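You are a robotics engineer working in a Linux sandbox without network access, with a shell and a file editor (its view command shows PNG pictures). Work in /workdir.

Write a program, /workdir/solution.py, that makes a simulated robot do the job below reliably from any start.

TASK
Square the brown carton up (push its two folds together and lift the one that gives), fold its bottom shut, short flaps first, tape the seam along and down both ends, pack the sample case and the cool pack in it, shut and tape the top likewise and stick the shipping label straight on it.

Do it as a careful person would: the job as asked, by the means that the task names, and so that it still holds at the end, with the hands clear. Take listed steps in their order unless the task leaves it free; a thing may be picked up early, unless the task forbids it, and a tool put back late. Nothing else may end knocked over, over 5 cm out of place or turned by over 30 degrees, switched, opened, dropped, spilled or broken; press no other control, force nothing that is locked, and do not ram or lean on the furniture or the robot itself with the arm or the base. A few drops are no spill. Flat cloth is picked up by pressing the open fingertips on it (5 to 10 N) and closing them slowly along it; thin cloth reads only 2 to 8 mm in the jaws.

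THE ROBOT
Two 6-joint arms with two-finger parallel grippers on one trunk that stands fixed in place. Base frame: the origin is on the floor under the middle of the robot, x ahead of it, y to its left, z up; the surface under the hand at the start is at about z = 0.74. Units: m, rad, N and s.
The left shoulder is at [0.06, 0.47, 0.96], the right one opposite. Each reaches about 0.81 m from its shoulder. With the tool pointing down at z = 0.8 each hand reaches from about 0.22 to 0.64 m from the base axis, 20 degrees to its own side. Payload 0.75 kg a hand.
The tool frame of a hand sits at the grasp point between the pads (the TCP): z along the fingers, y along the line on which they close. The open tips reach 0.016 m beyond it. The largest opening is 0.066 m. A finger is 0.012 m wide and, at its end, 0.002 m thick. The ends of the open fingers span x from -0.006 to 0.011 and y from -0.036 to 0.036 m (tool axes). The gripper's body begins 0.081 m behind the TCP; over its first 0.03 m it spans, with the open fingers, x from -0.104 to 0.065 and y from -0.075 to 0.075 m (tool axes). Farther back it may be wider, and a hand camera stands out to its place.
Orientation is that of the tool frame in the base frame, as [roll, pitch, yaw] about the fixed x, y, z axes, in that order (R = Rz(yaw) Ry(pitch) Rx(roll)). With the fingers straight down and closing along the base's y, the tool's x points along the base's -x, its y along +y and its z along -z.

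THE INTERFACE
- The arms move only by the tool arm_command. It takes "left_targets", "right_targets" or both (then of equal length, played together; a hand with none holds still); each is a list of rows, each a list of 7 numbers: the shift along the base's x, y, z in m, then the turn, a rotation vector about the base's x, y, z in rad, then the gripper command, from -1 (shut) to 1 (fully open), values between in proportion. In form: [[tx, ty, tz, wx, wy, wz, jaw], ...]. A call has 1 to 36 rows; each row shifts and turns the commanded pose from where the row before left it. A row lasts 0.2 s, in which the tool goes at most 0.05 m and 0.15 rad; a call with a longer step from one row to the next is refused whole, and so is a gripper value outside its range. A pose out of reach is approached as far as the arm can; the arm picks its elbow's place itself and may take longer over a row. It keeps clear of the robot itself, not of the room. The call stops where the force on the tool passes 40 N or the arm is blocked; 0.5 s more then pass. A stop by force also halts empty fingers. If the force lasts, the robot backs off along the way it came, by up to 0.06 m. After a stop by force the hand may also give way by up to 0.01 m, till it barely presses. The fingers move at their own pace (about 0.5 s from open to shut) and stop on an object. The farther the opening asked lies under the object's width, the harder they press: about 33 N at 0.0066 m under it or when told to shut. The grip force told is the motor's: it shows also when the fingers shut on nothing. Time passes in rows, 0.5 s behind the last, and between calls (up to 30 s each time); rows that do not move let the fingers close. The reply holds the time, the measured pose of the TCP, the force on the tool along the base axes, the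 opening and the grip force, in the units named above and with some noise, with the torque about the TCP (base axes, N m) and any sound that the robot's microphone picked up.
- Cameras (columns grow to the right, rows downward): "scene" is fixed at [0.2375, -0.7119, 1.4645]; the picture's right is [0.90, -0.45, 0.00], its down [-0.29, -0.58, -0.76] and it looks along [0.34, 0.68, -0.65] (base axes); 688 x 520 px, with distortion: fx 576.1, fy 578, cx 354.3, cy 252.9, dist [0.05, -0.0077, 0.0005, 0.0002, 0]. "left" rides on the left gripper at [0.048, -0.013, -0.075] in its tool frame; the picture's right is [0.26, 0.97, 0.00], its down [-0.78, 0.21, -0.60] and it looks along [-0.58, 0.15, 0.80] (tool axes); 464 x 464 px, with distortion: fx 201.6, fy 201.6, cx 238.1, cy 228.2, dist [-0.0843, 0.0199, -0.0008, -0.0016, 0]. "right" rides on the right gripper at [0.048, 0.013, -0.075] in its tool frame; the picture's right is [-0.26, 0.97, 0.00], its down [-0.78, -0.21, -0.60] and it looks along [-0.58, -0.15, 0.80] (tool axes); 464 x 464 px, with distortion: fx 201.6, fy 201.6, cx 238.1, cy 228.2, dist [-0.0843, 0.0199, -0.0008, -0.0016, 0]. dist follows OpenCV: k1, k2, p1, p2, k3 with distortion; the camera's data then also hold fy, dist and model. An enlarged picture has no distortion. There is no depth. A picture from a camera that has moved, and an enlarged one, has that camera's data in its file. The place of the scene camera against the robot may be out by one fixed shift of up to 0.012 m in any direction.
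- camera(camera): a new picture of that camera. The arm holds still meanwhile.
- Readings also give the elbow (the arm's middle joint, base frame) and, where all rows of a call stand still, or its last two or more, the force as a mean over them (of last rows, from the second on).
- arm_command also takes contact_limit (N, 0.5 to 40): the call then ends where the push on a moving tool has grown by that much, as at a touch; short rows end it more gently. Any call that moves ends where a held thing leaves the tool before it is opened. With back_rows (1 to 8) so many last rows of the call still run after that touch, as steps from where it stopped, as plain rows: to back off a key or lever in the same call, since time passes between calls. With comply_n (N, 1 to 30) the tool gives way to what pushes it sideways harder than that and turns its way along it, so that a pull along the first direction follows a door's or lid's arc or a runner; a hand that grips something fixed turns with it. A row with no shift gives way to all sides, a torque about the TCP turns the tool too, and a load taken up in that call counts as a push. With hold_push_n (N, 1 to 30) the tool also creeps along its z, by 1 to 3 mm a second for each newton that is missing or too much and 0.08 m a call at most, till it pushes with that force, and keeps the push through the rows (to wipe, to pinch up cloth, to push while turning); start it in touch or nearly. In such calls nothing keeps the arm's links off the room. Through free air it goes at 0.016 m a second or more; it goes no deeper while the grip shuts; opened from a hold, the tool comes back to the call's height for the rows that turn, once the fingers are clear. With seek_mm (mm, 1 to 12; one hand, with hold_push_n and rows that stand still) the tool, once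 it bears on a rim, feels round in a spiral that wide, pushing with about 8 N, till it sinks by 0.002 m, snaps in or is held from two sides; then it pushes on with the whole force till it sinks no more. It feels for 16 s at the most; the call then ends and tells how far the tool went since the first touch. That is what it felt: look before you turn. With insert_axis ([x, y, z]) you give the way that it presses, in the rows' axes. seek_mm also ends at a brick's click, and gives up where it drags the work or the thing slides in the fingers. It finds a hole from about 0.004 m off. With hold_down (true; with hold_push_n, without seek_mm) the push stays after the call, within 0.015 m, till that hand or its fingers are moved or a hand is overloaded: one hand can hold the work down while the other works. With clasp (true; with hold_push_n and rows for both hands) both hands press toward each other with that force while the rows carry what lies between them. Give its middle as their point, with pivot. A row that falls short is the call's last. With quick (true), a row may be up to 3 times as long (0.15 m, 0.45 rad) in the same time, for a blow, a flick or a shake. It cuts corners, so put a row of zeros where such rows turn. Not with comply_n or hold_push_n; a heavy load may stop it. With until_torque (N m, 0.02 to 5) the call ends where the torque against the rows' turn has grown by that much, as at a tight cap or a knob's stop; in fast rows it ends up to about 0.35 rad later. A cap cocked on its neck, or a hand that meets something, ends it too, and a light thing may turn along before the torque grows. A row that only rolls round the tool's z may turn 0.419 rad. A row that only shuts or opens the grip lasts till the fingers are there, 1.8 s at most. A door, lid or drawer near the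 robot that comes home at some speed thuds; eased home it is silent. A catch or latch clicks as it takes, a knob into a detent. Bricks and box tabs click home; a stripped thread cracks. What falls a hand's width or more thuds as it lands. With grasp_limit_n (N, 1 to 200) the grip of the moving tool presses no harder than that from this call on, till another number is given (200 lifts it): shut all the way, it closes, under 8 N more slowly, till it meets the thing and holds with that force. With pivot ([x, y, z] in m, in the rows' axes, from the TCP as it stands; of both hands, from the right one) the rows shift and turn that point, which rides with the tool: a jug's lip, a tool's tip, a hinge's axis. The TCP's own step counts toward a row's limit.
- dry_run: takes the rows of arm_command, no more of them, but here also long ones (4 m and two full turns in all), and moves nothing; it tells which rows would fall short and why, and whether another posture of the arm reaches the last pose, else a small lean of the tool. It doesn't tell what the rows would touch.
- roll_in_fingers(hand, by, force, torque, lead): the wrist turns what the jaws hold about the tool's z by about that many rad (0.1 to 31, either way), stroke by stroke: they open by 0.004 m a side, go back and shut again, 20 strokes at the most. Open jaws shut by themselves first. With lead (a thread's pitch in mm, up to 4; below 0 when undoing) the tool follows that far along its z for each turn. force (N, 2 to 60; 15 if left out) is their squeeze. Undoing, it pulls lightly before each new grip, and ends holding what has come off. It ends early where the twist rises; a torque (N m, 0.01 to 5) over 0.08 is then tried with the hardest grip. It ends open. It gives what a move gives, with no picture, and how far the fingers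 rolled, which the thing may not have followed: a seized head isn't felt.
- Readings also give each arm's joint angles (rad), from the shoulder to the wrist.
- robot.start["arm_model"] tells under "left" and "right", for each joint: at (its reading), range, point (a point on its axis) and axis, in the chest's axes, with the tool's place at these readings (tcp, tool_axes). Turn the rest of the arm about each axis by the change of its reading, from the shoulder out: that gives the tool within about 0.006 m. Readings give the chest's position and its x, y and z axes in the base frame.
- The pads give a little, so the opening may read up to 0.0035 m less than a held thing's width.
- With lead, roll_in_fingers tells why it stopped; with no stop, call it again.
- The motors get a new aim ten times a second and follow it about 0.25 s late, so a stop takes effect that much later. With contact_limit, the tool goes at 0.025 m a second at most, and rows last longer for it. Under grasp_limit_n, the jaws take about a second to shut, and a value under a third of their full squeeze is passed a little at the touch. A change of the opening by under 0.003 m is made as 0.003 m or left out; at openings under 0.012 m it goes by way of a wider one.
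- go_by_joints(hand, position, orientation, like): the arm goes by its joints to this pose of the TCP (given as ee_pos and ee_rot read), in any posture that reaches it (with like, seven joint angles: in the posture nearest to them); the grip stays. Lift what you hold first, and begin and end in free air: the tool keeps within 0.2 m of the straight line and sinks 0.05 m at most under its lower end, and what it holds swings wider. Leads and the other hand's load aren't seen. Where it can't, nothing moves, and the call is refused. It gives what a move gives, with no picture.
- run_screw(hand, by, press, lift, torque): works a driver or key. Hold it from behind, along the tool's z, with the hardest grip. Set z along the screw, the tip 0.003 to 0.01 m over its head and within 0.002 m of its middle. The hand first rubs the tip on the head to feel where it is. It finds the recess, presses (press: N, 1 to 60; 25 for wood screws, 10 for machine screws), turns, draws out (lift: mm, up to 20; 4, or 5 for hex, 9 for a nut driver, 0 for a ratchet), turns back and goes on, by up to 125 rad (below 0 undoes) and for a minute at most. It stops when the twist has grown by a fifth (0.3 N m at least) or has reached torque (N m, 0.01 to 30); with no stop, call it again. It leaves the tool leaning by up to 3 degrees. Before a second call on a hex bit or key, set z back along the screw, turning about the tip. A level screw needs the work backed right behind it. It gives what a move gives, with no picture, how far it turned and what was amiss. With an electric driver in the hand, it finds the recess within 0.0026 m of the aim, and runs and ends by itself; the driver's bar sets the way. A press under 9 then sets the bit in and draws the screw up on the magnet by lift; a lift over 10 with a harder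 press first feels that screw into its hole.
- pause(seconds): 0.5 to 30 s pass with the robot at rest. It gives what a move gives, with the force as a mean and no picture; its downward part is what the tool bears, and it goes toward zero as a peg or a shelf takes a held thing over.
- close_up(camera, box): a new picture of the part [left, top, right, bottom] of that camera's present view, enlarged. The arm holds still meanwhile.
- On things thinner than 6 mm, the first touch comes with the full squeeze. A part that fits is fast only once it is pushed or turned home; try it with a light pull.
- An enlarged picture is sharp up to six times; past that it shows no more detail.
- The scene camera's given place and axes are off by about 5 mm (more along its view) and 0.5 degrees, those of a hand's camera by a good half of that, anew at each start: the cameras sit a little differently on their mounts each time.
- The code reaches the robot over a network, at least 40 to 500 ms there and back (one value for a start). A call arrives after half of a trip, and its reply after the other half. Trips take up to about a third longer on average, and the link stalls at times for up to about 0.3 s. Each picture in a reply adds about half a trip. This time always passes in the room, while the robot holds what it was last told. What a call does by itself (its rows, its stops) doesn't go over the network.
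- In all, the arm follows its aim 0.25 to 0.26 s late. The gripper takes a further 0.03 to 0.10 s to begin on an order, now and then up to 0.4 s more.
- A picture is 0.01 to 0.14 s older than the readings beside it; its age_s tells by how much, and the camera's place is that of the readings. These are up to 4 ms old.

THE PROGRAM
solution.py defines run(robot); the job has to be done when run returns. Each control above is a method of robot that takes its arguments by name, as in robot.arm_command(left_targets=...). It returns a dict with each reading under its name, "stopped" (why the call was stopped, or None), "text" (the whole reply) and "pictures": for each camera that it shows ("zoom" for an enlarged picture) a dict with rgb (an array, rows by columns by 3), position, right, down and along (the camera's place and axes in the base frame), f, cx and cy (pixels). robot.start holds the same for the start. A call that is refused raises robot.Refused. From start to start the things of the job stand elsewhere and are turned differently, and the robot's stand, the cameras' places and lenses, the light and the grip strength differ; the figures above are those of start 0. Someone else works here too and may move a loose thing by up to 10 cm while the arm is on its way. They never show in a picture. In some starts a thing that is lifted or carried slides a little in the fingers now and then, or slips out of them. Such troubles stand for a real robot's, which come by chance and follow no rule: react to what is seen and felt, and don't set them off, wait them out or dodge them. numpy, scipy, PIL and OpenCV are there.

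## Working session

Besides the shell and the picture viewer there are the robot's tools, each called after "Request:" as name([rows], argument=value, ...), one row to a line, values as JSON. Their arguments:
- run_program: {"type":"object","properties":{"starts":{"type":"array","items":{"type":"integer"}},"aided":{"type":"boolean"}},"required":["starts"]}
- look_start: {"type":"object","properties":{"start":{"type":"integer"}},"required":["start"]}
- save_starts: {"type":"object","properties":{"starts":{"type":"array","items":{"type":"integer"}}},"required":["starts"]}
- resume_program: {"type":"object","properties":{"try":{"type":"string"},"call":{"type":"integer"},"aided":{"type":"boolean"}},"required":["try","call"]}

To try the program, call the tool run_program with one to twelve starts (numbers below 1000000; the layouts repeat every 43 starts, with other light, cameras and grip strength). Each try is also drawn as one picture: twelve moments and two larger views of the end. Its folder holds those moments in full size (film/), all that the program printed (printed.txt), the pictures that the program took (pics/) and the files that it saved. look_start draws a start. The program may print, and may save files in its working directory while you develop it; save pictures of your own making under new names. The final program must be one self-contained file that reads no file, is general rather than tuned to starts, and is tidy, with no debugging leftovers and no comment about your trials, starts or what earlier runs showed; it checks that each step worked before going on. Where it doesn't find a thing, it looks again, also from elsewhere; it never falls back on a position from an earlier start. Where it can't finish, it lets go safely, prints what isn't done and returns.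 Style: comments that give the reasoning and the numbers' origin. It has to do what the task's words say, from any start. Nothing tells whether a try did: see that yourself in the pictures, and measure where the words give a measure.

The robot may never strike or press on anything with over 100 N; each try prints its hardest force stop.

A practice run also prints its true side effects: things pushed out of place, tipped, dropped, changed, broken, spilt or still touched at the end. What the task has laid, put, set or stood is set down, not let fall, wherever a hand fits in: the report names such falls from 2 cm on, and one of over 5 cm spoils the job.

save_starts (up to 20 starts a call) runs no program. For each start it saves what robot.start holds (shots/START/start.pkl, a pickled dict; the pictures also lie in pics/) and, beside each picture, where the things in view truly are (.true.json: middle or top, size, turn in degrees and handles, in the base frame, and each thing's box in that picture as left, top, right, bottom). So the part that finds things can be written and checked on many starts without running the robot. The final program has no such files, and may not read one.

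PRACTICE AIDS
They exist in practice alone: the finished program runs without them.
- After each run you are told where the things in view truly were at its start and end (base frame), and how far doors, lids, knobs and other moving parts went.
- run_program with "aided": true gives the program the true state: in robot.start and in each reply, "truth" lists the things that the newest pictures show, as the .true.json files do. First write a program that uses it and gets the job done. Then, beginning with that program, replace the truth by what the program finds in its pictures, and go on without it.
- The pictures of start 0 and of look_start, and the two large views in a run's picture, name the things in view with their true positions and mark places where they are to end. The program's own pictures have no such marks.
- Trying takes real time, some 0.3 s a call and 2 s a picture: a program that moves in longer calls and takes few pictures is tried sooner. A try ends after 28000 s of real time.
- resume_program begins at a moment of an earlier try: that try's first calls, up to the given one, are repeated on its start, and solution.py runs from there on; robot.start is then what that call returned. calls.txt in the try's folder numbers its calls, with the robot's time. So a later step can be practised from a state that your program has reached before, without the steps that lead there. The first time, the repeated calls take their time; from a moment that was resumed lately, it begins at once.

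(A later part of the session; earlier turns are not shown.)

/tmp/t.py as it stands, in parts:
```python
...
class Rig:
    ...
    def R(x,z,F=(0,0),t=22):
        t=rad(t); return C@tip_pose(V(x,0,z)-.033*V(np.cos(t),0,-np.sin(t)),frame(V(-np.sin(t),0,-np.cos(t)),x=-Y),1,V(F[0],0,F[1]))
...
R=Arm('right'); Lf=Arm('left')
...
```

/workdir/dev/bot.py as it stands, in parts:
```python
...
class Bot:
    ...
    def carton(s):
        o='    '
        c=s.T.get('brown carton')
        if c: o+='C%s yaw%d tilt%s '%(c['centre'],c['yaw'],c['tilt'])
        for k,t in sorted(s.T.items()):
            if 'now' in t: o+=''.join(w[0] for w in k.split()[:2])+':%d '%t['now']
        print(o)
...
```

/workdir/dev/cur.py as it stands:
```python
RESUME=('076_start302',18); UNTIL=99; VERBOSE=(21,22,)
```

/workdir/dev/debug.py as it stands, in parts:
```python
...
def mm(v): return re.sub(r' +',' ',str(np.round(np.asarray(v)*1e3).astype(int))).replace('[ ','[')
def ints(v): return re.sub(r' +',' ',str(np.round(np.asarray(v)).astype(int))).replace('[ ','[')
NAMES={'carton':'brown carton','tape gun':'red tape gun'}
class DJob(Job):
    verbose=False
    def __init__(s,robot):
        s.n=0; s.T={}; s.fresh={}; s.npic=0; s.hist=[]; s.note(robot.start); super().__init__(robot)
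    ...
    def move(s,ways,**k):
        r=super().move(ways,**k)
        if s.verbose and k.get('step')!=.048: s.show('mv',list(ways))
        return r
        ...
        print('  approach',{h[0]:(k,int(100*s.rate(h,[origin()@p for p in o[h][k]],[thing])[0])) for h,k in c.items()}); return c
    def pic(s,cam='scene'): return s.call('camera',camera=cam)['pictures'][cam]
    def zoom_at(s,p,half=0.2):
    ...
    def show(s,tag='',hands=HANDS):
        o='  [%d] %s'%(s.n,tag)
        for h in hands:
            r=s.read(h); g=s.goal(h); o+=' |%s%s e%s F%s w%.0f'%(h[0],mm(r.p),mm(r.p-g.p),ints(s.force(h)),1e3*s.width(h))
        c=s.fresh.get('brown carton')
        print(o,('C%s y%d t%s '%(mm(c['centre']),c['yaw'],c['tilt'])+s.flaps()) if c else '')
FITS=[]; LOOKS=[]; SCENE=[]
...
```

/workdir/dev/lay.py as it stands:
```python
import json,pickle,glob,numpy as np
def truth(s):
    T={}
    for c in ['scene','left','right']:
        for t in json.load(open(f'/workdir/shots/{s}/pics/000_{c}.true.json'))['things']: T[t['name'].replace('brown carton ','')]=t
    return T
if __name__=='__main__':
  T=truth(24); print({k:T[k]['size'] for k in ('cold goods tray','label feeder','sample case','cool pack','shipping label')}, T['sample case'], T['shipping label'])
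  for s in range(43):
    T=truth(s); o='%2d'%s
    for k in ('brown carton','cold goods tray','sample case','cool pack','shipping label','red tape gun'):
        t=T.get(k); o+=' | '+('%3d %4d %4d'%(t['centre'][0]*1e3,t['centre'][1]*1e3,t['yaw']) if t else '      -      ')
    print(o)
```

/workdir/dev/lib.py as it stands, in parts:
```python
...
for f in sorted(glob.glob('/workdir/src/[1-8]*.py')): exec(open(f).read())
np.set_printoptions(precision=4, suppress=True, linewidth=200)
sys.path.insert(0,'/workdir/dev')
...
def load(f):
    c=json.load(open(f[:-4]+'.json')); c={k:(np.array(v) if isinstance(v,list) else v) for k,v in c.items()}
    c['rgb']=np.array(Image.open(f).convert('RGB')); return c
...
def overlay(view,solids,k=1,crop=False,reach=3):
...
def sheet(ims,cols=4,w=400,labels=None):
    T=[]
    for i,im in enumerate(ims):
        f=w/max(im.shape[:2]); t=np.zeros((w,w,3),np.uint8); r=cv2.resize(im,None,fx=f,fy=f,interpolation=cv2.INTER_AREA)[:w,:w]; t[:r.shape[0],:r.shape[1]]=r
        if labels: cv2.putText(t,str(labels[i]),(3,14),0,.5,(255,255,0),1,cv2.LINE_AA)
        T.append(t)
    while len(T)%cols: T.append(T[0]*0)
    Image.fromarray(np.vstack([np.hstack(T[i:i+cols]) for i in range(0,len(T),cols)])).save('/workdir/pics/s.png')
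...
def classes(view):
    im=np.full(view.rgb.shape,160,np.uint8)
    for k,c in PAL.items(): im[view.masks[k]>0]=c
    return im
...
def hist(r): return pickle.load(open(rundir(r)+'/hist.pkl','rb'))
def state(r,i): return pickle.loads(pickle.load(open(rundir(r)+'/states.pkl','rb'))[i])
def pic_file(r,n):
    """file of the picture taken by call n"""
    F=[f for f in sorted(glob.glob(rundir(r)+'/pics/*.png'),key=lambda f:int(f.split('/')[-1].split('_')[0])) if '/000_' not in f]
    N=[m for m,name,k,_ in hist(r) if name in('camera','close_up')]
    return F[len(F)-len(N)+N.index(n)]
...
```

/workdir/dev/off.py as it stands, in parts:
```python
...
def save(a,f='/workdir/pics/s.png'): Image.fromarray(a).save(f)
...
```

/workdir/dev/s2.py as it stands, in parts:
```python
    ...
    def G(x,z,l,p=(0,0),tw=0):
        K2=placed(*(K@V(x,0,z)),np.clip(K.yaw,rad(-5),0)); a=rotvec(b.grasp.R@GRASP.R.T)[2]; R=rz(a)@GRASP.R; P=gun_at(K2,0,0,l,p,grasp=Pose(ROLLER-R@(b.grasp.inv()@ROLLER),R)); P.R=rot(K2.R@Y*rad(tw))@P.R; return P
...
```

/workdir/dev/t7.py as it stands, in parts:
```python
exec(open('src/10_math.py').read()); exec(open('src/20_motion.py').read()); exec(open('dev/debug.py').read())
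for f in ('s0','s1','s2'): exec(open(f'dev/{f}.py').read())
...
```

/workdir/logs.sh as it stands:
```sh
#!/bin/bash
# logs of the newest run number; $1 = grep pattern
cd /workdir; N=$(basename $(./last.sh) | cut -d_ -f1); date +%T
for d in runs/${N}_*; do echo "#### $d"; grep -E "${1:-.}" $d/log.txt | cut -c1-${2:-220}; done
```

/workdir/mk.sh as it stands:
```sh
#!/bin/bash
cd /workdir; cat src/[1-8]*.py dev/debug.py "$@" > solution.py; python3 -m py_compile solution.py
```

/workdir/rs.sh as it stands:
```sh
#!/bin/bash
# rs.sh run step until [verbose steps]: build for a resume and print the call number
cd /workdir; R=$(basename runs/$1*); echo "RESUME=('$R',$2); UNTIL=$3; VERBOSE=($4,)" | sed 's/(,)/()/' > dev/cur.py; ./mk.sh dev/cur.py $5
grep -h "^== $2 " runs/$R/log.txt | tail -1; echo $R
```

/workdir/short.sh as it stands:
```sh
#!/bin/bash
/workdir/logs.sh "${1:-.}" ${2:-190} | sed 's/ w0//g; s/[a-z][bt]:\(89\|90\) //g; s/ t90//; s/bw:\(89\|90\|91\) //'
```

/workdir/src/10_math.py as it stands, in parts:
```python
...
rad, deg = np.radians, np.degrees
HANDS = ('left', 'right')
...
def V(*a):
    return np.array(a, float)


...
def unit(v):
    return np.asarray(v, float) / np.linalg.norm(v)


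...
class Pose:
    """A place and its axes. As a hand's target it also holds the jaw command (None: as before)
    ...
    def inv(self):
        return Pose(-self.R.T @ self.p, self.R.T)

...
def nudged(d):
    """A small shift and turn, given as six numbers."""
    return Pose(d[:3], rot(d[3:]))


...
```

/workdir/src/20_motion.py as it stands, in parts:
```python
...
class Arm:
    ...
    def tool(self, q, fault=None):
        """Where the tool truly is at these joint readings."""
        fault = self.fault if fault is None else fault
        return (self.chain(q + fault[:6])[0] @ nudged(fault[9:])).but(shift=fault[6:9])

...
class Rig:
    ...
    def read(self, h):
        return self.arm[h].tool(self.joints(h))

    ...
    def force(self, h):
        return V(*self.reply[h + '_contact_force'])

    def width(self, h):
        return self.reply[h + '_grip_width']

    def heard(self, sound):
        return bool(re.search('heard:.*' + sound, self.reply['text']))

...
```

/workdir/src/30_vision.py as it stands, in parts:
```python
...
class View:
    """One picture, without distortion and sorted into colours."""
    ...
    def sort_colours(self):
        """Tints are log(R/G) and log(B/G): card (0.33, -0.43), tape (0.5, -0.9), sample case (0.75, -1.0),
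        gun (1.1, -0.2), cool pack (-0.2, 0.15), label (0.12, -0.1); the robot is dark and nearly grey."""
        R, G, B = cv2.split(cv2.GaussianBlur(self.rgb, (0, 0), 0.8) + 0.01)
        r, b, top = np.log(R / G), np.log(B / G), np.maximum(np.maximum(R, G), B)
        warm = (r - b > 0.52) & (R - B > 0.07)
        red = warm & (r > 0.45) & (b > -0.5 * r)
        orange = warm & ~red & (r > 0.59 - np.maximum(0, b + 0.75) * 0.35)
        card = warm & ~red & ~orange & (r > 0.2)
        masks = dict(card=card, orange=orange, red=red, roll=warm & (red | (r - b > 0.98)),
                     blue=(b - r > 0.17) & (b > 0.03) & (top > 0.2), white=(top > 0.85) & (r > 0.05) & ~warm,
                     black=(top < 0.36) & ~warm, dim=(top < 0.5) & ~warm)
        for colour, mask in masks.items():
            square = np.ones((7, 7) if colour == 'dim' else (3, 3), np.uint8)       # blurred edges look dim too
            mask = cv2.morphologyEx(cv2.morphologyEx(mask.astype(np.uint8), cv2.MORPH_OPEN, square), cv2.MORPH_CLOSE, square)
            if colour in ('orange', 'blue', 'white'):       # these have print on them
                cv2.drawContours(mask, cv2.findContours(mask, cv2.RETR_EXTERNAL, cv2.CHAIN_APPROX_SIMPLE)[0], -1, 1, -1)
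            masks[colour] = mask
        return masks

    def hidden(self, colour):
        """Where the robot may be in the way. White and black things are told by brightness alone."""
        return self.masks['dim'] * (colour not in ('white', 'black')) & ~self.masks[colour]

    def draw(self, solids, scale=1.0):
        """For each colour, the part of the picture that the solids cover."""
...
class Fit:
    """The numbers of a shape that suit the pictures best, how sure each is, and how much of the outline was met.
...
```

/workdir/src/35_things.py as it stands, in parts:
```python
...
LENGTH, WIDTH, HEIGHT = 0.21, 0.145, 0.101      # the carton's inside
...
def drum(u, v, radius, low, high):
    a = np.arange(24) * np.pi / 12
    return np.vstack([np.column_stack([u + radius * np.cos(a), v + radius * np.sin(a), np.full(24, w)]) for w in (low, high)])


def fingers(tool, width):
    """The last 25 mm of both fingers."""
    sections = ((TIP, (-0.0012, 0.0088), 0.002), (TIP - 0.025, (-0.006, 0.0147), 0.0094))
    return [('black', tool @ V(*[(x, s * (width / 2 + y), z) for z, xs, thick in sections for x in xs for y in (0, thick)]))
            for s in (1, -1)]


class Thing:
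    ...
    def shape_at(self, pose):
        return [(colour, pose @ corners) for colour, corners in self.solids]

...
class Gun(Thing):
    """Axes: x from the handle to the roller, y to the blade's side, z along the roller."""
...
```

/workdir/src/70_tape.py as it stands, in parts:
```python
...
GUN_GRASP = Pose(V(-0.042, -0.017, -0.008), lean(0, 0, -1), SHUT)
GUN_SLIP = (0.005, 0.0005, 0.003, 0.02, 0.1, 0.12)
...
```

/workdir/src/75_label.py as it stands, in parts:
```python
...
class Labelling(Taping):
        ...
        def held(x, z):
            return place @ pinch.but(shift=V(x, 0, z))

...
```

View /workdir/pics/s.png

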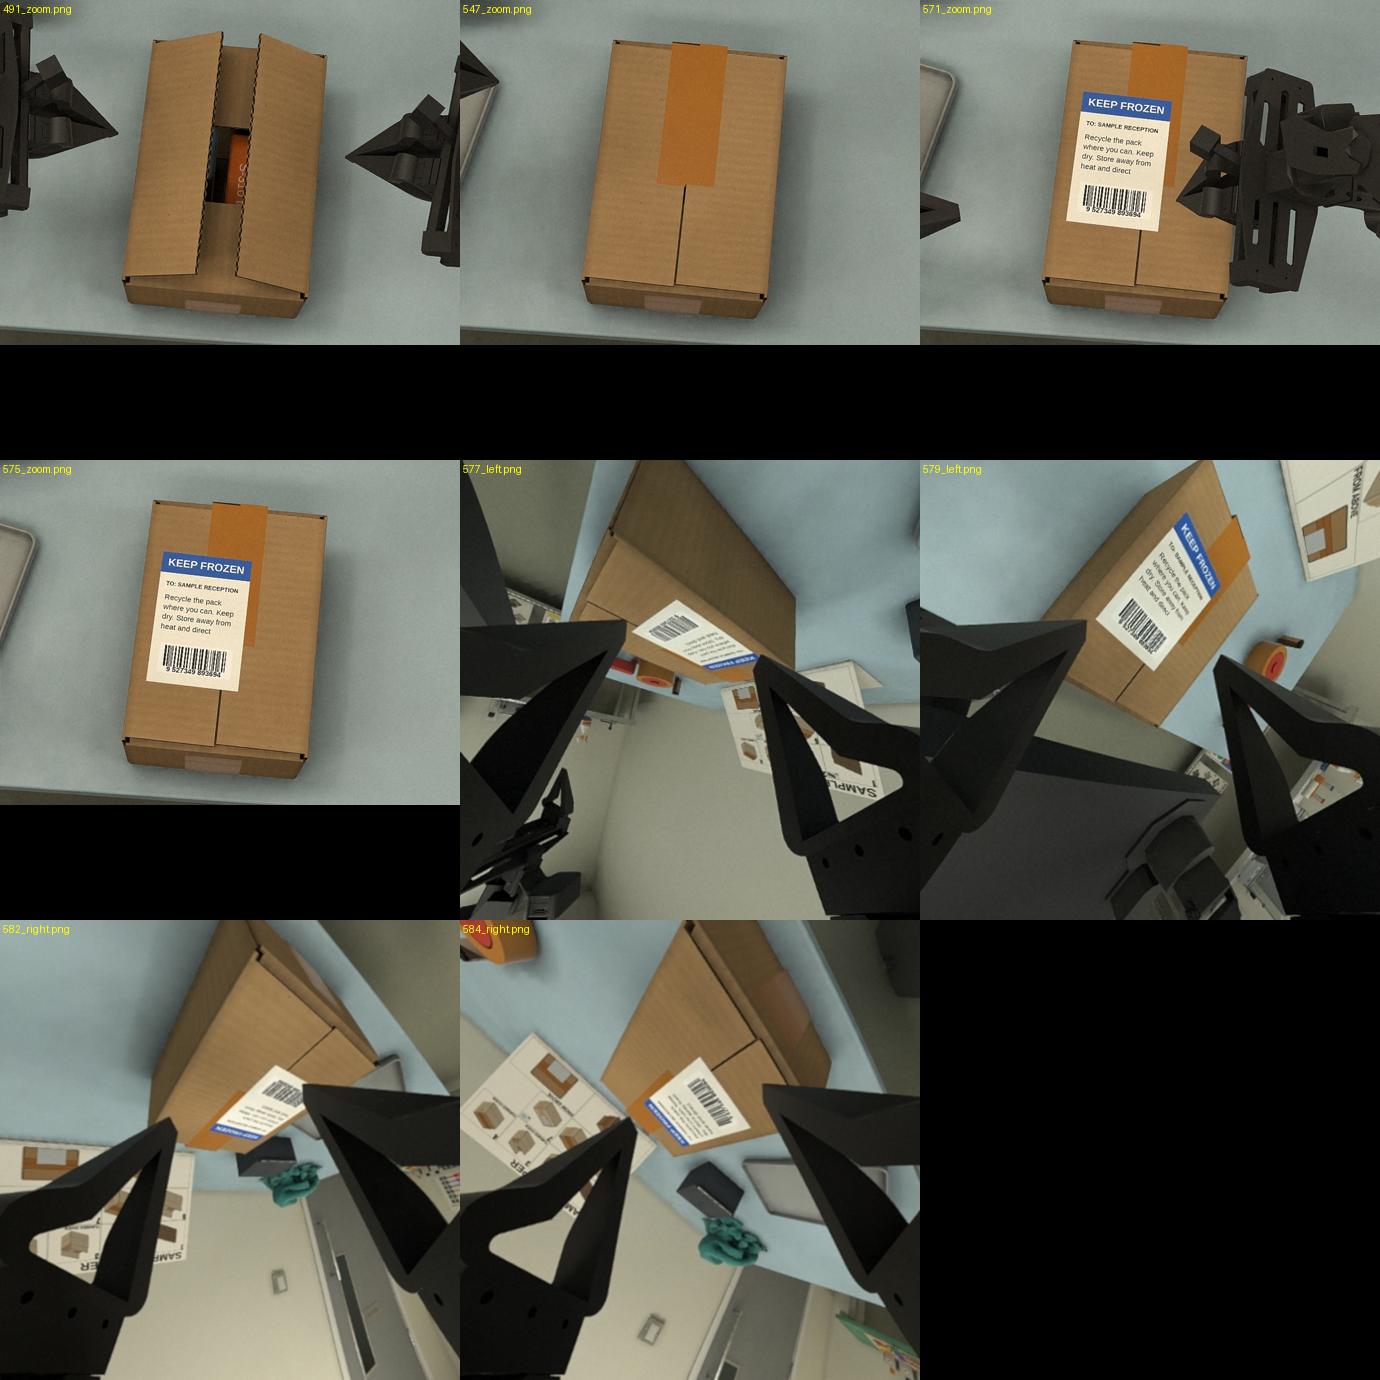

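```bash
cd /workdir && cat > /tmp/x.py <<'E'
exec(open('/workdir/dev/lib.py').read())
for run,i,a,b in (('074',6,175,193),('077',19,463,481)):
    S=state(run,i); arm=S['arm']['right']
    for n,name,k,r in hist(run):
        if a<=n<=b and 'right_targets' in k:
            T=arm.tool(np.delete(r['right_joint angles'],2)); G=T@GUN_GRASP.inv(); K=S['carton'].rim
            print(n,len(k['right_targets']),np.round(1e3*(K.inv()@(G@Gun.roller))),'s%.0f'%deg(np.arctan2(G.R[0,0],-G.R[2,0])),np.round(r['right_contact_force']),'Tz%.2f'%(np.array(r['right_wrist_torque'])@T.R[:,2]),'w%.1f'%(1e3*r['right_grip_width']),re.findall('heard: (.*)',r['text']))
E
python3 /tmp/x.py; grep -n "def tape\|def run_tape" -A45 dev/s2.py | sed -n 1,5p; sed -n 20,77p dev/s2.py
```

```text
175 2 [ 97. -16.  28.] s-4 [ 9.  2. -4.] Tz0.05 w21.7 []
176 1 [ 97. -16.  29.] s-4 [ 4.  1. -5.] Tz0.03 w21.7 []
177 1 [ 98. -15.  29.] s-4 [-7. -3. -4.] Tz0.12 w21.7 []
178 5 [ 98. -16.  21.] s-4 [8. 1. 5.] Tz0.35 w21.7 ['rip']
179 21 [-31. -19.  21.] s5 [5. 1. 6.] Tz0.08 w21.7 ['rip, rip, rip']
181 23 [-85. -22.  18.] s44 [ 3.  4. -2.] Tz0.02 w21.7 ['rip, rip']
187 3 [-95. -21.  18.] s44 [ 4.  3. -4.] Tz0.03 w21.7 []
188 16 [-139.  -17.   15.] s53 [ 1. -1. -1.] Tz0.30 w21.7 []
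190 12 [-100.  -15.   25.] s67 [-4.  3. -4.] Tz0.90 w24.3 ['rip']
191 11 [-97. -18. -25.] s67 [-4.  1.  1.] Tz0.83 w25.1 ['rip']
192 5 [-91. -15. -26.] s55 [-3.  0. -8.] Tz0.59 w25.1 ['snap']
193 16 [-152.  -18.  106.] s25 [ 0.  1. -7.] Tz0.14 w23.9 []
464 1 [ 97. -15.  29.] s-3 [ 8.  1. -6.] Tz0.02 w20.9 []
465 1 [ 95. -15.  23.] s-4 [-5. -0. -3.] Tz0.11 w20.9 []
466 1 [101. -14.  25.] s-3 [-6. -2. -4.] Tz0.10 w20.9 []
467 5 [111. -17.  11.] s1 [9. 2. 0.] Tz-0.50 w20.9 ['rip']
468 21 [-24. -18.  16.] s9 [5. 1. 1.] Tz-0.31 w25.8 ['rip, rip, rip, rip']
470 23 [-87. -18.  18.] s45 [ 4.  3. -6.] Tz0.09 w20.9 ['rip']
475 3 [-93. -20.  18.] s45 [ 4.  3. -6.] Tz0.06 w20.9 []
476 16 [-135.  -14.   18.] s55 [ 1.  0. -0.] Tz0.33 w20.9 ['snap']
478 12 [-99. -14.  26.] s67 [-5. -4. -2.] Tz1.04 w25.5 ['rip']
479 11 [-98. -16. -26.] s68 [-5. -2.  2.] Tz1.07 w25.5 ['rip, snap, rip']
480 18 [-150.  -13.  108.] s26 [ 0.  1. -8.] Tz0.26 w22.4 ['snap']
    out=[]; nose=V(.1415,-.0505,-.029)
    for s in np.linspace(0,1,7):
        R=G.R@ry(rad(30*s))@rx(rad(90*s)); P=Pose(G@nose-R@nose,R)
        out.append((P.but(shift=Z*(TABLE-(P@NOSE)[:,2].min()))@grasp).but(jaw=-1))
    return out
def gun_in_hand(b):
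    g=b.fresh['red tape gun']; c=V(*g['centre']); d=unit(V(*g['handles'][0])-c); T=b.read('right')
    w=-T.R[:,2]; w=unit(w-d*(w@d)); e=np.cross(w,d); u=-.984*d+.178*e; v=-.178*d-.984*e
    b.grasp=Pose(c,np.column_stack([unit(u),unit(v),w])).inv()@T; b.mem['grasp']=(b.grasp.p,b.grasp.R)
    print('   grasp',np.round(1e3*b.grasp.p),np.round(deg(rotvec(GRASP.R@b.grasp.R.T)),1))
    b.arm['right'].load=(3,b.grasp.inv()@V(.03,0,0)); b.arm['right'].point=b.grasp.inv()@ROLLER
def take_gun(b,limit=200):
    g=b.T['red tape gun']; G=placed(*g['centre'],rad(g['yaw'])); b.mem['gun']=(G.p,G.R)
    P=(G@GRASP).but(jaw=jaw_for(.05)); up=roll_up(G,GRASP); top=up[-1].but(shift=.2*Z)
    enter(b,dict(right=[P.but(shift=.2*Z)]+up+[top])); b.settle(dict(right=[P.but(shift=.05*Z),P]))
    b.move(dict(right=[P.but(jaw=-1)]*4),grasp_limit_n=limit); b.show('grip',['right'])
    b.arm['right'].load=(2,ZERO); b.move(dict(right=up),step=.02,turn=.08)
    b.arm['right'].load=(3,GRASP.inv()@V(.03,0,0)); b.move(dict(right=top)); gun_in_hand(b)
def return_gun(b):
    G=Pose(*b.mem['gun']); way=roll_up(G,b.grasp)[::-1]
    enter(b,dict(right=[way[0].but(shift=.2*Z)]+way)); b.settle(dict(right=way[0].but(shift=.02*Z))); b.move(dict(right=way[0]),step=.005)
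    b.arm['right'].load=(2,ZERO); b.move(dict(right=way[1:]),step=.02,turn=.08)
    b.arm['right'].load=(0,ZERO); b.arm['right'].point=TIP*Z; P=way[-1].but(jaw=jaw_for(.055))
    b.move(dict(right=[P,P,P,P.but(shift=.04*Z),P.but(shift=.25*Z)])); print('   gun',b.fresh.get('red tape gun',{}).get('centre'),G.p)
def stroke(b,K,held=False):
    def G(x,z,l,p=(0,0),tw=0):
        K2=placed(*(K@V(x,0,z)),np.clip(K.yaw,rad(-5),0)); a=rotvec(b.grasp.R@GRASP.R.T)[2]; R=rz(a)@GRASP.R; P=gun_at(K2,0,0,l,p,grasp=Pose(ROLLER-R@(b.grasp.inv()@ROLLER),R)); P.R=rot(K2.R@Y*rad(tw))@P.R; return P
    def sh(tag):
        h=[l for l in b.reply['text'].split('\n') if 'heard' in l]
        print('[%d] %s Tq%.2f w%.1f'%(b.n,tag,V(*b.reply['right_wrist_torque'])@K.R@Y,1e3*b.width('right')),np.round(1e3*(K.inv()@roller_true(b))),h,end=''); b.carton()
        if b.halted: raise SystemExit
    S=lambda z,f=0,fx=0: straddle(K,-.078,z,f,az=-28,t=48 if K.p[2]>.88 else 42).but(push=K.R@V(fx,0,-f))
    if not held:
      enter(b,dict(left=[S(.12),S(0)]))
      b.settle(dict(left=S(.055)))
      b.move(dict(left=[S(z,f) for z,f in ((.025,3),(.012,6),(.003,8),(.002,14))]),step=.005); b.show('press',['left']); b.carton()
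    enter(b,dict(right=[G(.15,.08,-10),G(.14,-.046,-10),G(.121,-.046,-10,tw=20),G(.121,0,-10,tw=20),G(.1,.014,-3),G(-.035,.014,0),G(-.1,.014,47),G(-.125,-.046,47,tw=-20),G(-.121,-.046,28)]))
    b.settle(dict(right=[G(.145,-.056,-10),G(.133,-.046,-10)]),step=.015); gun_in_hand(b)
    tw=np.interp(b.reply['right_gripper_force'],[20,26,33],[17,10,5])
    b.move(dict(right=[G(.121,-.046,-10),G(.121,-.046,-10,(-4,0),tw)],left=[S(.002,14),S(.002,14,3)]),step=.005,turn=.05); sh('far')
    b.move(dict(right=G(.121,.001,-10,(-4,0),tw+2)),step=.005); sh('up')
    b.move(dict(right=[G(.121,.003,-10),G(.121,.02,-5)],left=S(.002,14)),step=.005,turn=.06); sh('clear'); gun_in_hand(b)
    b.settle(dict(right=G(.1,.02,-3))); b.move(dict(right=[G(.1,.014,-3),G(.098,.014,-3,(-1,-7))]),step=.004); sh('down')
    b.move(dict(right=[G(.07,.014,5,(0,-7)),G(-.035,.014,5,(0,-7))]),step=.008); sh('top')
    b.move(dict(left=[S(.002),S(.04),S(.08).but(shift=K.R@V(0,.14,0),jaw=-1)]))
    b.move(dict(right=[G(-.07,.014,25,(0,-7)),G(-.095,.014,40,(0,-6),-tw/2)]),step=.008,turn=.06); sh('edge')
    enter(b,dict(left=[side_hold(K,.02,.08,y=.12),side_hold(K,.02,.03),side_hold(K,.02,0)]))
    b.settle(dict(left=side_hold(K,.02,.02)))
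    b.move(dict(left=[side_hold(K,.02,.002),side_hold(K,.02,.002,16)]),step=.005)
    b.move(dict(right=G(-.104,.014,40,(0,-6),-tw/2)),step=.004); sh('edge2')
    b.move(dict(right=[G(-.106,.018,43),G(-.13,.016,47)]),step=.005,turn=.06); sh('out'); gun_in_hand(b)
    b.move(dict(right=[G(-.128,-.005,47),G(-.121,-.007,47),G(-.121,-.008,47,(4,0),-tw)]),step=.005,turn=.05); sh('near')
    b.move(dict(right=G(-.121,-.048,47,(4,0),-tw)),step=.005); sh('down')
    for l in (36,30,25,20):
        b.move(dict(right=G(-.121,-.048,l,(3,0),-tw+2)),turn=.05); sh('cut%d'%l)
        if b.heard('snap'): break
    b.move(dict(right=[G(-.15,-.04,30),G(-.15,.1,25)]),step=.015); sh('off'); gun_in_hand(b)
    b.move(dict(right=G(-.1,.1,25).but(shift=-.2*Y),left=[side_hold(K,.02,.03),side_hold(K,.02,.12,y=.2)])); b.zoom_at(K.p,.16)
```

```bash
cd /workdir
python3 - <<'E'
s=open('dev/debug.py').read()
s=s.replace("""    def pic(s,cam""","""    def roller(s):
        a=s.arm['right']; T=s.read('right'); G=T@a.held[1].inv(); K=s.carton.rim
        o='est%s s%.0f'%(mm(K.inv()@(G@Gun.roller)),deg(np.arctan2(G.R[0,0],-G.R[2,0])))
        g=s.fresh.get('red tape gun')
        try:
            c=V(*g['centre']); d=unit(V(*g['handles'][0])-c); w=-T.R[:,2]; w=unit(w-d*(w@d)); e=np.cross(w,d); u=-.984*d+.178*e; v=-.178*d-.984*e
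            l,r=[V(*s.T[k+' wall']['centre']) for k in HANDS]; Kt=Pose((l+r)/2+HEIGHT/2*Z,K.R)
            o+=' true%s s%.0f'%(mm(Kt.inv()@(c+Gun.roller[0]*u+Gun.roller[1]*v)),deg(np.arctan2(u[0],-u[2])))
        except (KeyError,TypeError): pass
        return o+' F%s T%.2f w%.0f'%(ints(s.force('right')),V(*s.reply['right_wrist_torque'])@T.R[:,2],1e3*s.width('right'))
    def measure_held(s,h,*a,**k):
        ok=super().measure_held(h,*a,**k); f=FITS[-1]; th,g=s.arm[h].held
        print('  [%d] held %.2f/%d d%s %s'%(s.n,f.share,f.met,mm(f.x[:3]),ints(deg(f.x[3:]))),s.roller() if th is s.gun else ''); return ok
    def pic(s,cam""")
s=s.replace("""        o='  [%d] %s'%(s.n,tag)
""","""        o='  [%d] %s'%(s.n,tag)
        if hands==['right'] and s.arm['right'].held and s.arm['right'].held[0] is s.gun: return print(o,s.roller(),'rip'*s.heard('rip'))
""")
s=s.replace("s.show('mv',list(ways))","s.show('mv',['right'] if 'right' in ways and s.arm['right'].held else list(ways))")
open('dev/debug.py','w').write(s)
E
./rs.sh 077 19 20 19
```

```text
== 19 tape (call 446, t 859, real 27)
077_start302
```

Request:
resume_program(try="077_start302", call=446, aided=true)

```text
start 302: the program ran to its end; ended at 941 s after 33 calls; force stops 0; side effects: tape gun is still touched; picture: runs/078_start302/film.png
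truly, at the start (base frame, m): brown carton middle [0.386, -0.147, 0.742], turned -78.0 degrees; sample case middle [0.446, 0.139, 0.771], turned -103.0 degrees; brown carton inside top [0.342, -0.156, 0.816], turned -78.0 degrees; cool pack middle [0.344, 0.163, 0.761], turned -103.0 degrees; shipping label middle [0.586, 0.09, 0.815], turned -79.0 degrees; cold goods tray middle [0.395, 0.151, 0.748], turned -103.0 degrees; brown carton back wall middle [0.416, -0.288, 0.751], turned to 178.0 degrees (shut 90.0, open 0.0); brown carton back bottom flap middle [0.331, -0.307, 0.751], turned to 0.0 degrees (shut 90.0, open 0.0); brown carton front bottom flap middle [0.3, -0.165, 0.742], turned to 0.0 degrees (shut 90.0, open 0.0); brown carton left wall middle [0.379, -0.115, 0.748], turned to 2.0 degrees (shut 90.0, open 0.0); brown carton left bottom flap middle [0.297, -0.132, 0.748], turned to 0.0 degrees (shut 90.0, open 0.0); brown carton left top flap middle [0.46, -0.097, 0.748], turned to 0.0 degrees (shut 90.0, open 0.0); brown carton back top flap middle [0.502, -0.27, 0.751], turned to 0.0 degrees (shut 90.0, open 0.0); brown carton front top flap middle [0.471, -0.128, 0.742], turned to 0.0 degrees (shut 90.0, open 0.0); label feeder middle [0.612, 0.095, 0.777], turned -79.0 degrees; red tape gun middle [0.47, -0.502, 0.769], turned 4.0 degrees
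truly, at the end (base frame, m): brown carton middle [0.378, -0.216, 0.792], turned 178.0 degrees; sample case middle [0.356, -0.168, 0.774], turned 178.0 degrees; brown carton inside top [0.381, -0.142, 0.748], turned 178.0 degrees; shipping label middle [0.586, 0.09, 0.815], turned -79.0 degrees; red tape gun middle [0.213, -0.157, 1.082], turned 18.0 degrees; brown carton back top flap middle [0.381, -0.104, 0.843], turned to 90.3 degrees (shut 90.0, open 0.0); brown carton back wall middle [0.382, -0.067, 0.792], turned to 91.0 degrees (shut 90.0, open 0.0); brown carton left top flap middle [0.45, -0.145, 0.839], turned to 90.0 degrees (shut 90.0, open 0.0); brown carton right top flap middle [0.31, -0.138, 0.839], turned to 90.0 degrees (shut 90.0, open 0.0); brown carton front top flap middle [0.38, -0.179, 0.843], turned to 90.1 degrees (shut 90.0, open 0.0); brown carton left wall middle [0.487, -0.146, 0.792], turned to 89.0 degrees (shut 90.0, open 0.0); cold goods tray middle [0.395, 0.151, 0.748], turned -103.0 degrees; brown carton right wall middle [0.273, -0.137, 0.792], turned to 89.0 degrees (shut 90.0, open 0.0); label feeder middle [0.612, 0.095, 0.777], turned -79.0 degrees
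truly, parts that move: brown carton back wall turns from 90 (shut) to 0 (open) degrees: 178 at the start, 90.9 to 178 on the way, 91 at the end; brown carton back bottom flap turns from 90 (shut) to 0 (open) degrees: 0 at the start, 0 to 90.1 on the way, 90 at the end; brown carton front bottom flap turns from 90 (shut) to 0 (open) degrees: 0 at the start, 0 to 90.1 on the way, 90 at the end; brown carton left wall turns from 90 (shut) to 0 (open) degrees: 2 at the start, 2 to 89.1 on the way, 89 at the end; brown carton left bottom flap turns from 90 (shut) to 0 (open) degrees: 0 at the start, 0 to 89.7 on the way, 89.7 at the end; brown carton left top flap turns from 90 (shut) to 0 (open) degrees: 0 at the start, 0 to 90 on the way, 90 at the end; brown carton back top flap turns from 90 (shut) to 0 (open) degrees: 0 at the start, 0 to 90.3 on the way, 90.3 at the end; brown carton front top flap turns from 90 (shut) to 0 (open) degrees: 0 at the start, 0 to 90.3 on the way, 90.1 at the end
```

```bash
cd /workdir && ./short.sh | grep -v "mv |l"
```

```text
11:57:28
#### runs/078_start302
== 19 tape (call 446, t 859, real 0)
  [449] saw carton sl 0.98/246 [384 -140] -2 [91 86 86 51 52] e[4 2 0] -0.0 | bt:52 ft:53 lt:87 rt:87 
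  approach {'l': (0, 9)}
  [455] saw carton sl 0.99/214 [384 -140] -2 [91 90 90 90 90] e[4 2 0] 0.1 | 
  [457] mv est[135 -1 -50] s-10 true[134 6 -51] s-10 F[10 2 -7] T0.04 w22 
  [458] held 0.51/88 d[-3 1 -1] [1 7 2] est[129 21 -50] s-12 true[134 6 -51] s-10 F[10 2 -7] T0.04 w22
  [459] mv est[82 -5 -28] s-23 true[121 -14 -49] s-10 F[13 0 -8] T-0.82 w24 
  [460] mv est[73 -2 35] s-27 true[113 -11 9] s-13 F[5 0 -5] T-0.49 w24 rip
  [461] mv est[123 -2 20] s-5 true[133 -12 16] s-2 F[10 2 -6] T0.04 w21 
  [462] held 0.51/92 d[-4 0 0] [1 1 -1] est[128 0 15] s-3 true[133 -12 16] s-2 F[10 2 -6] T0.04 w21
  [463] mv est[101 0 22] s-3 true[106 -12 23] s-2 F[8 2 -6] T0.12 w21 
  [464] mv est[101 -1 20] s-2 true[105 -12 20] s-1 F[9 2 -6] T0.06 w21 
  [465] mv est[109 -5 7] s0 true[115 -16 8] s2 F[6 2 1] T-0.42 w21 
  [466] mv est[-24 -5 10] s8 true[30 -5 16] s24 F[5 0 0] T-0.25 w25 rip
  [468] mv est[-84 -7 12] s44 true[-77 -8 15] s46 F[3 2 -4] T0.16 w21 rip
  [473] mv est[-90 -7 13] s45 true[-85 -8 15] s46 F[4 3 -6] T0.16 w21 
  [474] heard: snap
  [474] mv est[-131 -1 15] s54 true[-126 -3 17] s55 F[1 1 0] T0.30 w21 
  [475] held 0.32/46 d[-6 0 -2] [1 1 0] est[-131 -1 15] s54 true[-126 -3 17] s55 F[1 1 0] T0.30 w21
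  [476] mv est[-93 -1 26] s68 true[-120 -11 -17] s53 F[-5 -2 0] T1.01 w26 rip
  [477] mv est[-91 -3 -26] s68 true[-120 -12 -71] s52 F[-6 -2 1] T1.09 w26 rip
  [478] heard: snap
  [478] mv est[-149 -1 101] s26 true[-174 -8 88] s17 F[1 0 -7] T0.23 w22 
== 20 return gun (call 479, t 941, real 120)
```

```bash
cd /workdir && cat > /tmp/x.py <<'E'
exec(open('/workdir/dev/lib.py').read())
S=state('078',19); O=S['optics']; gun=S['gun']; ims=[]
H={n:r for n,_,_,r in hist('078')}
for n in (458,462,475):
    O.eye['right'].arm.q=np.delete(H[n-1]['right_joint angles'],2)
    w=View(O,'right',load(pic_file('078',n))); grasp=GUN_GRASP
    fit=Fit(lambda d: gun.shape_at(w.carrier @ nudged(d) @ grasp.inv()), np.zeros(6), GUN_SLIP, [w],(40, 30, 20, 12, 8, 5, 3), in_hand=True)
    print(fit.share,fit.met,fit.x)
    ims+=[overlay(w,gun.shape_at(w.carrier@grasp.inv())),overlay(w,gun.shape_at(w.carrier@nudged(fit.x)@grasp.inv())),classes(w)]
sheet(ims,3,464)
E
python3 /tmp/x.py
```

```text
0.5146198830409356 88 [-0.0026  0.0009 -0.0011  0.0101  0.1242  0.0389]
0.4656084656084656 88 [-0.0016  0.0021 -0.0046 -0.0247  0.0439  0.0023]
0.3561643835616438 52 [-0.0053  0.0012 -0.005   0.0304  0.1517  0.0282]
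```

View /workdir/pics/s.png

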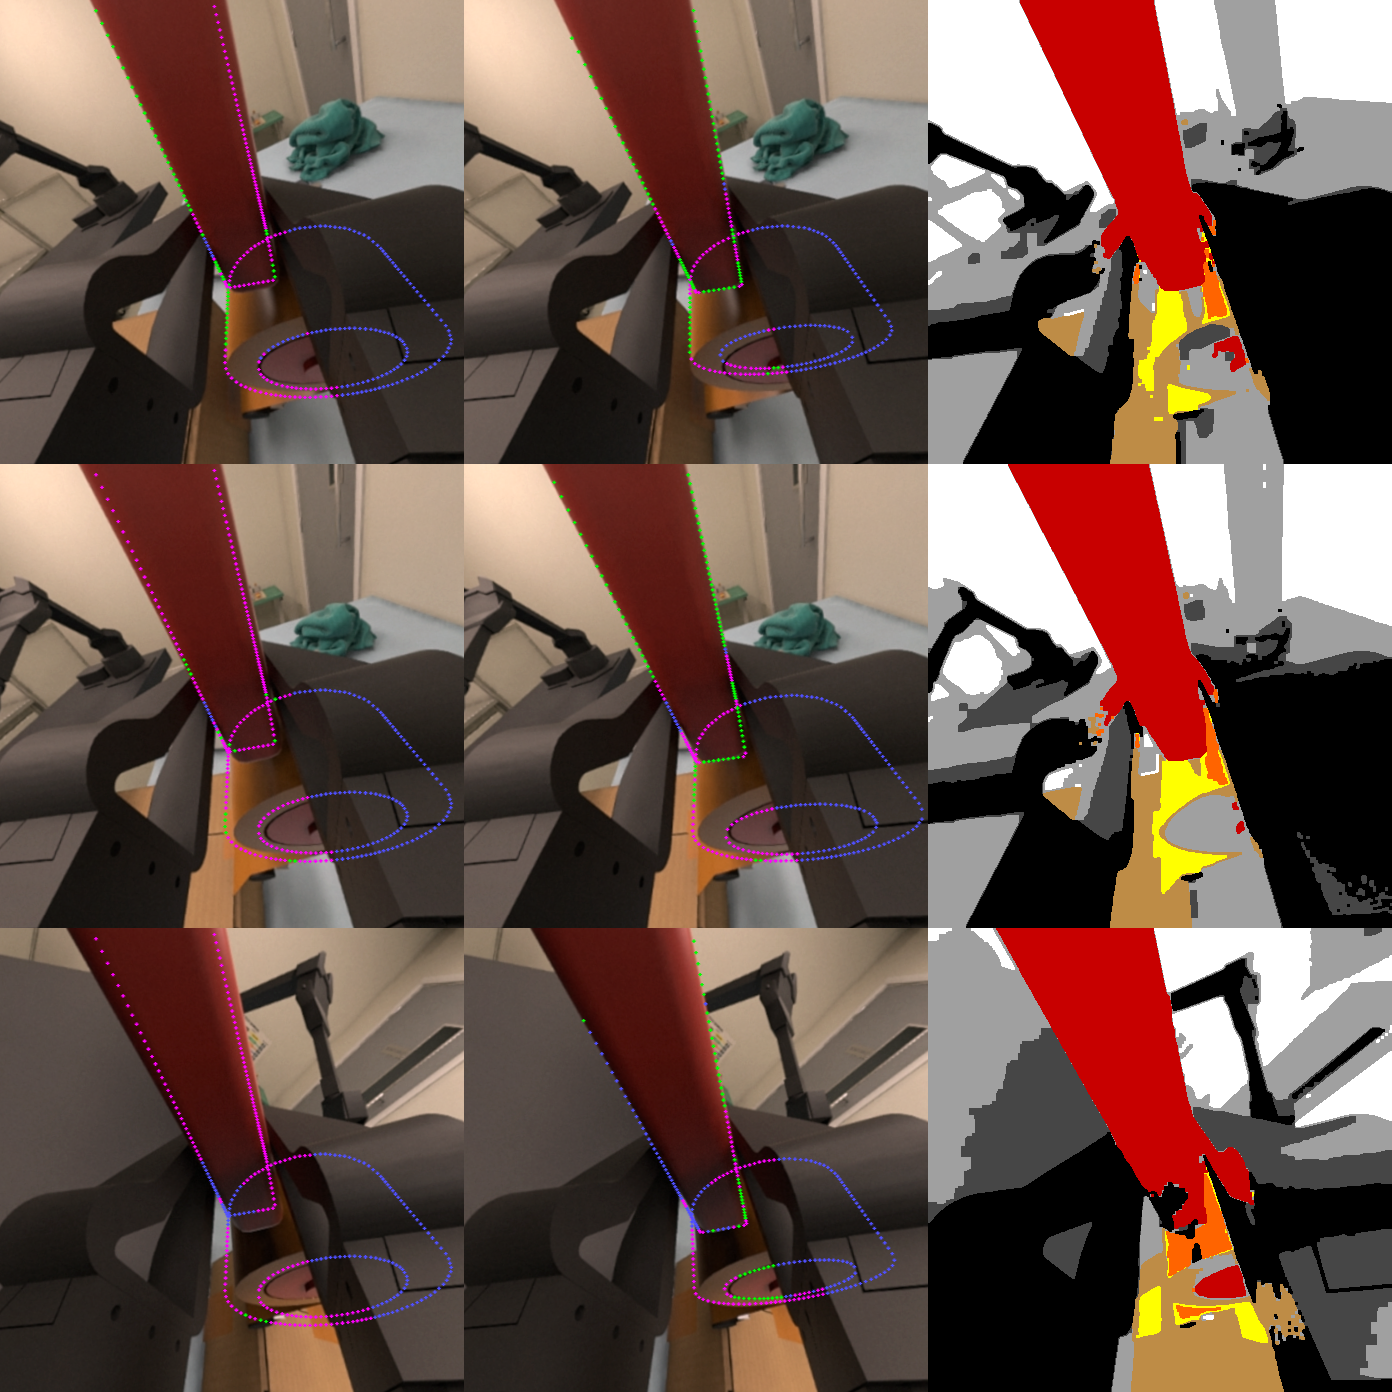

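```bash
cd /workdir && cat > /tmp/x.py <<'E'
exec(open('/workdir/dev/lib.py').read())
ims=[]
for run,i,ns in (('078',19,(458,462,475)),('077',19,(446,486)),('074',6,(157,170,174,189))):
    S=state(run,i); O=S['optics']; H={n:r for n,_,_,r in hist(run)}
    cams=[n for n,name,k,_ in hist(run) if name=='camera' and k['camera']=='right']
    for n in ns:
        n=min(cams,key=lambda m:abs(m-n)); w=View(O,'right',load(pic_file(run,n)))
        R,G,B=cv2.split(cv2.GaussianBlur(w.rgb,(0,0),1)+.01); r,b=np.log(R/G),np.log(B/G)
        a=(w.rgb*200).clip(0,255).astype(np.uint8)[200:,170:400]
        p=cv2.applyColorMap(((r+b)*400+128).clip(0,255).astype(np.uint8),cv2.COLORMAP_JET)[200:,170:400,::-1]
        ims.append(np.hstack([a,p]))
sheet(ims,3,460)
im=Image.open('pics/s.png'); a=np.array(im); Image.fromarray(np.vstack([a[k*460:k*460+264] for k in range(3)])).save('pics/s.png')
E
python3 /tmp/x.py
```

```text
(no output)
```

View /workdir/pics/s.png

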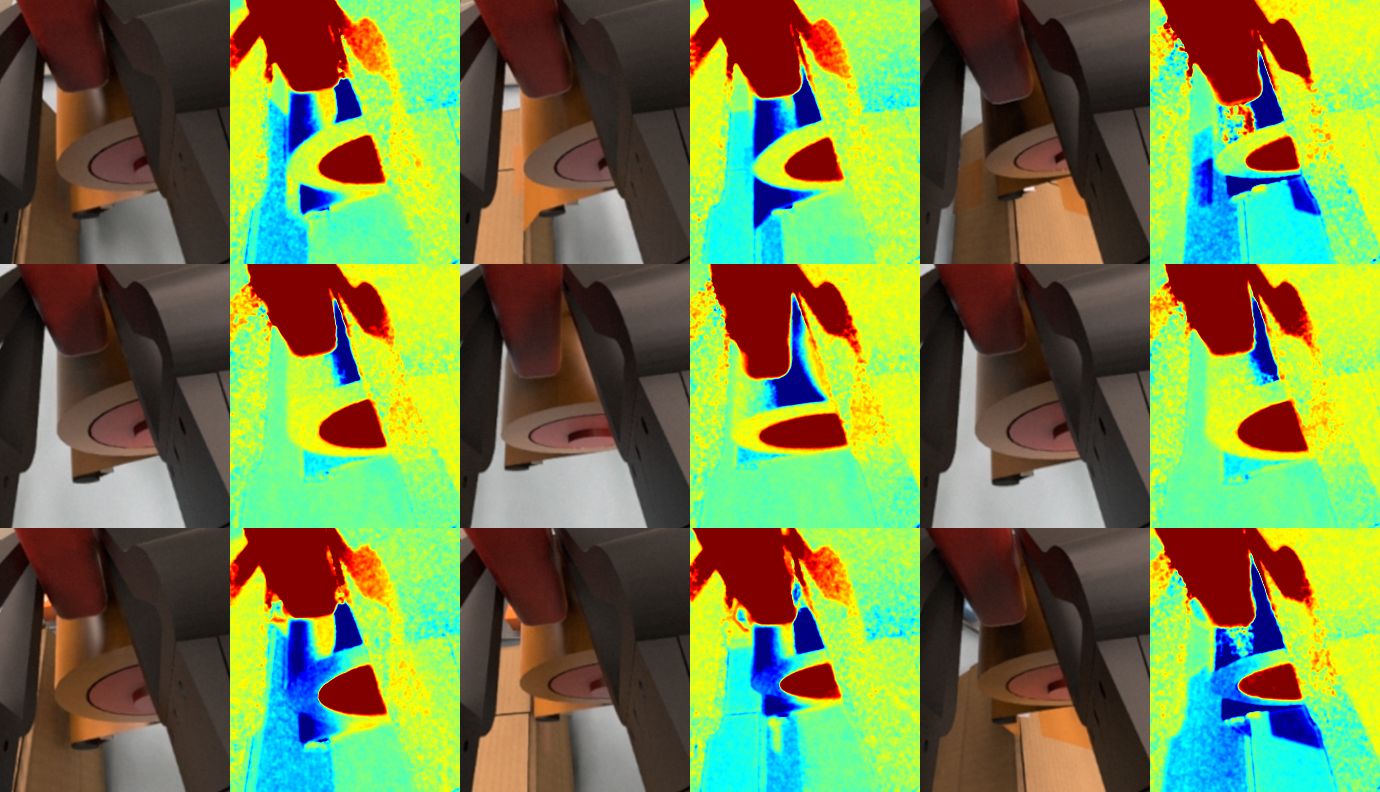

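```bash
cd /workdir && python3 - <<'E'
s=open('src/30_vision.py').read()
s=s.replace("red = warm & (r > 0.45) & (b > -0.5 * r)","red = (r > 0.25) & (r + b > 0.28) & (R > 0.1)")
s=s.replace("roll=warm & (red | (r - b > 0.98))","roll=red | warm & (r - b > 0.98)")
s=s.replace("""    def hidden(self, colour):""","""    def blank(self, solids):
        \"\"\"Take these solids for part of the robot, whatever colour they reflect.\"\"\"
        cover = cv2.dilate(sum(self.draw(solids).values()), np.ones((13, 13), np.uint8))
        self.masks = {colour: mask | cover if colour == 'dim' else mask & ~cover for colour, mask in self.masks.items()}

    def hidden(self, colour):""")
open('src/30_vision.py','w').write(s)
E
cat > /tmp/x.py <<'E'
exec(open('/workdir/dev/lib.py').read())
ims=[]
def held(hw,top,front,rr,ch=.002):
    c=V(*[(u,-.017+s*y,z) for u in(-.152,front) for s in(-1,1) for y,z in((hw-ch,top),(hw,top-ch),(hw,-top+ch),(hw-ch,-top))])
    return [('red',c),('red',drum(0.037, 0.009, rr, 0.0235, 0.0245))]
for run,i,ns in (('078',19,(458,462,475)),('077',19,(446,486)),('074',6,(157,170,174,189))):
    S=state(run,i); O=S['optics']; H={n:r for n,_,_,r in hist(run)}
    cams=[n for n,name,k,_ in hist(run) if name=='camera' and k['camera']=='right']
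    for n in ns:
        n=min(cams,key=lambda m:abs(m-n)); w=View(O,'right',load(pic_file(run,n))); w.blank(fingers(w.carrier,H[n-1]['right_grip_width']))
        sh=lambda d:[(c,w.carrier@nudged(d[:6])@GUN_GRASP.inv()@p) for c,p in held(*d[6:])]
        f=Fit(sh,np.r_[np.zeros(6),.011,.015,-.025,.036],np.r_[GUN_SLIP,.002,.002,.002,.001],[w],(40, 30, 20, 12, 8, 5, 3,3), in_hand=True)
        print(run,n,'%.2f/%d'%(f.share,f.met),1e3*f.x[:3],deg(f.x[3:6]).round(1),1e3*f.x[6:]); ims.append(overlay(w,sh(f.x))[:,60:400])
sheet(ims,5,280)
E
sed -i 's/precision=4/precision=2/' dev/lib.py; python3 /tmp/x.py
```

```text
078 458 0.84/85 [-4.21  0.56 -1.57] [0.6 3.1 1. ] [ 10.96  13.05 -25.37  35.47]
078 462 0.84/90 [-7.32  0.77 -2.29] [1.1 4.5 0.1] [ 10.79  13.25 -24.89  35.19]
078 475 0.73/57 [-10.81   0.72  -1.91] [1.6 7.7 0.5] [ 11.03  13.63 -24.85  34.7 ]
077 446 0.76/87 [-4.67  0.69 -1.27] [1.  2.9 0.9] [ 10.93  13.19 -24.87  35.8 ]
077 483 0.69/68 [-6.42 -0.27 -7.35] [-0.3  6.9  8.5] [  8.66  16.04 -24.54  35.56]
074 157 0.74/84 [-2.7   0.51 -1.92] [0.1 2.1 0.5] [ 10.63  13.74 -25.    35.89]
074 170 0.78/87 [-2.22  0.07 -1.73] [0.3 1.9 0.8] [ 10.7   14.18 -25.71  35.25]
074 174 0.79/82 [-4.32 -0.22 -3.75] [-0.7  8.3 -0.6] [  8.96  14.53 -25.14  35.83]
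074 189 0.68/70 [-5.45  0.35 -2.89] [-1.   7.6  0.6] [ 10.09  14.44 -24.76  35.8 ]
```

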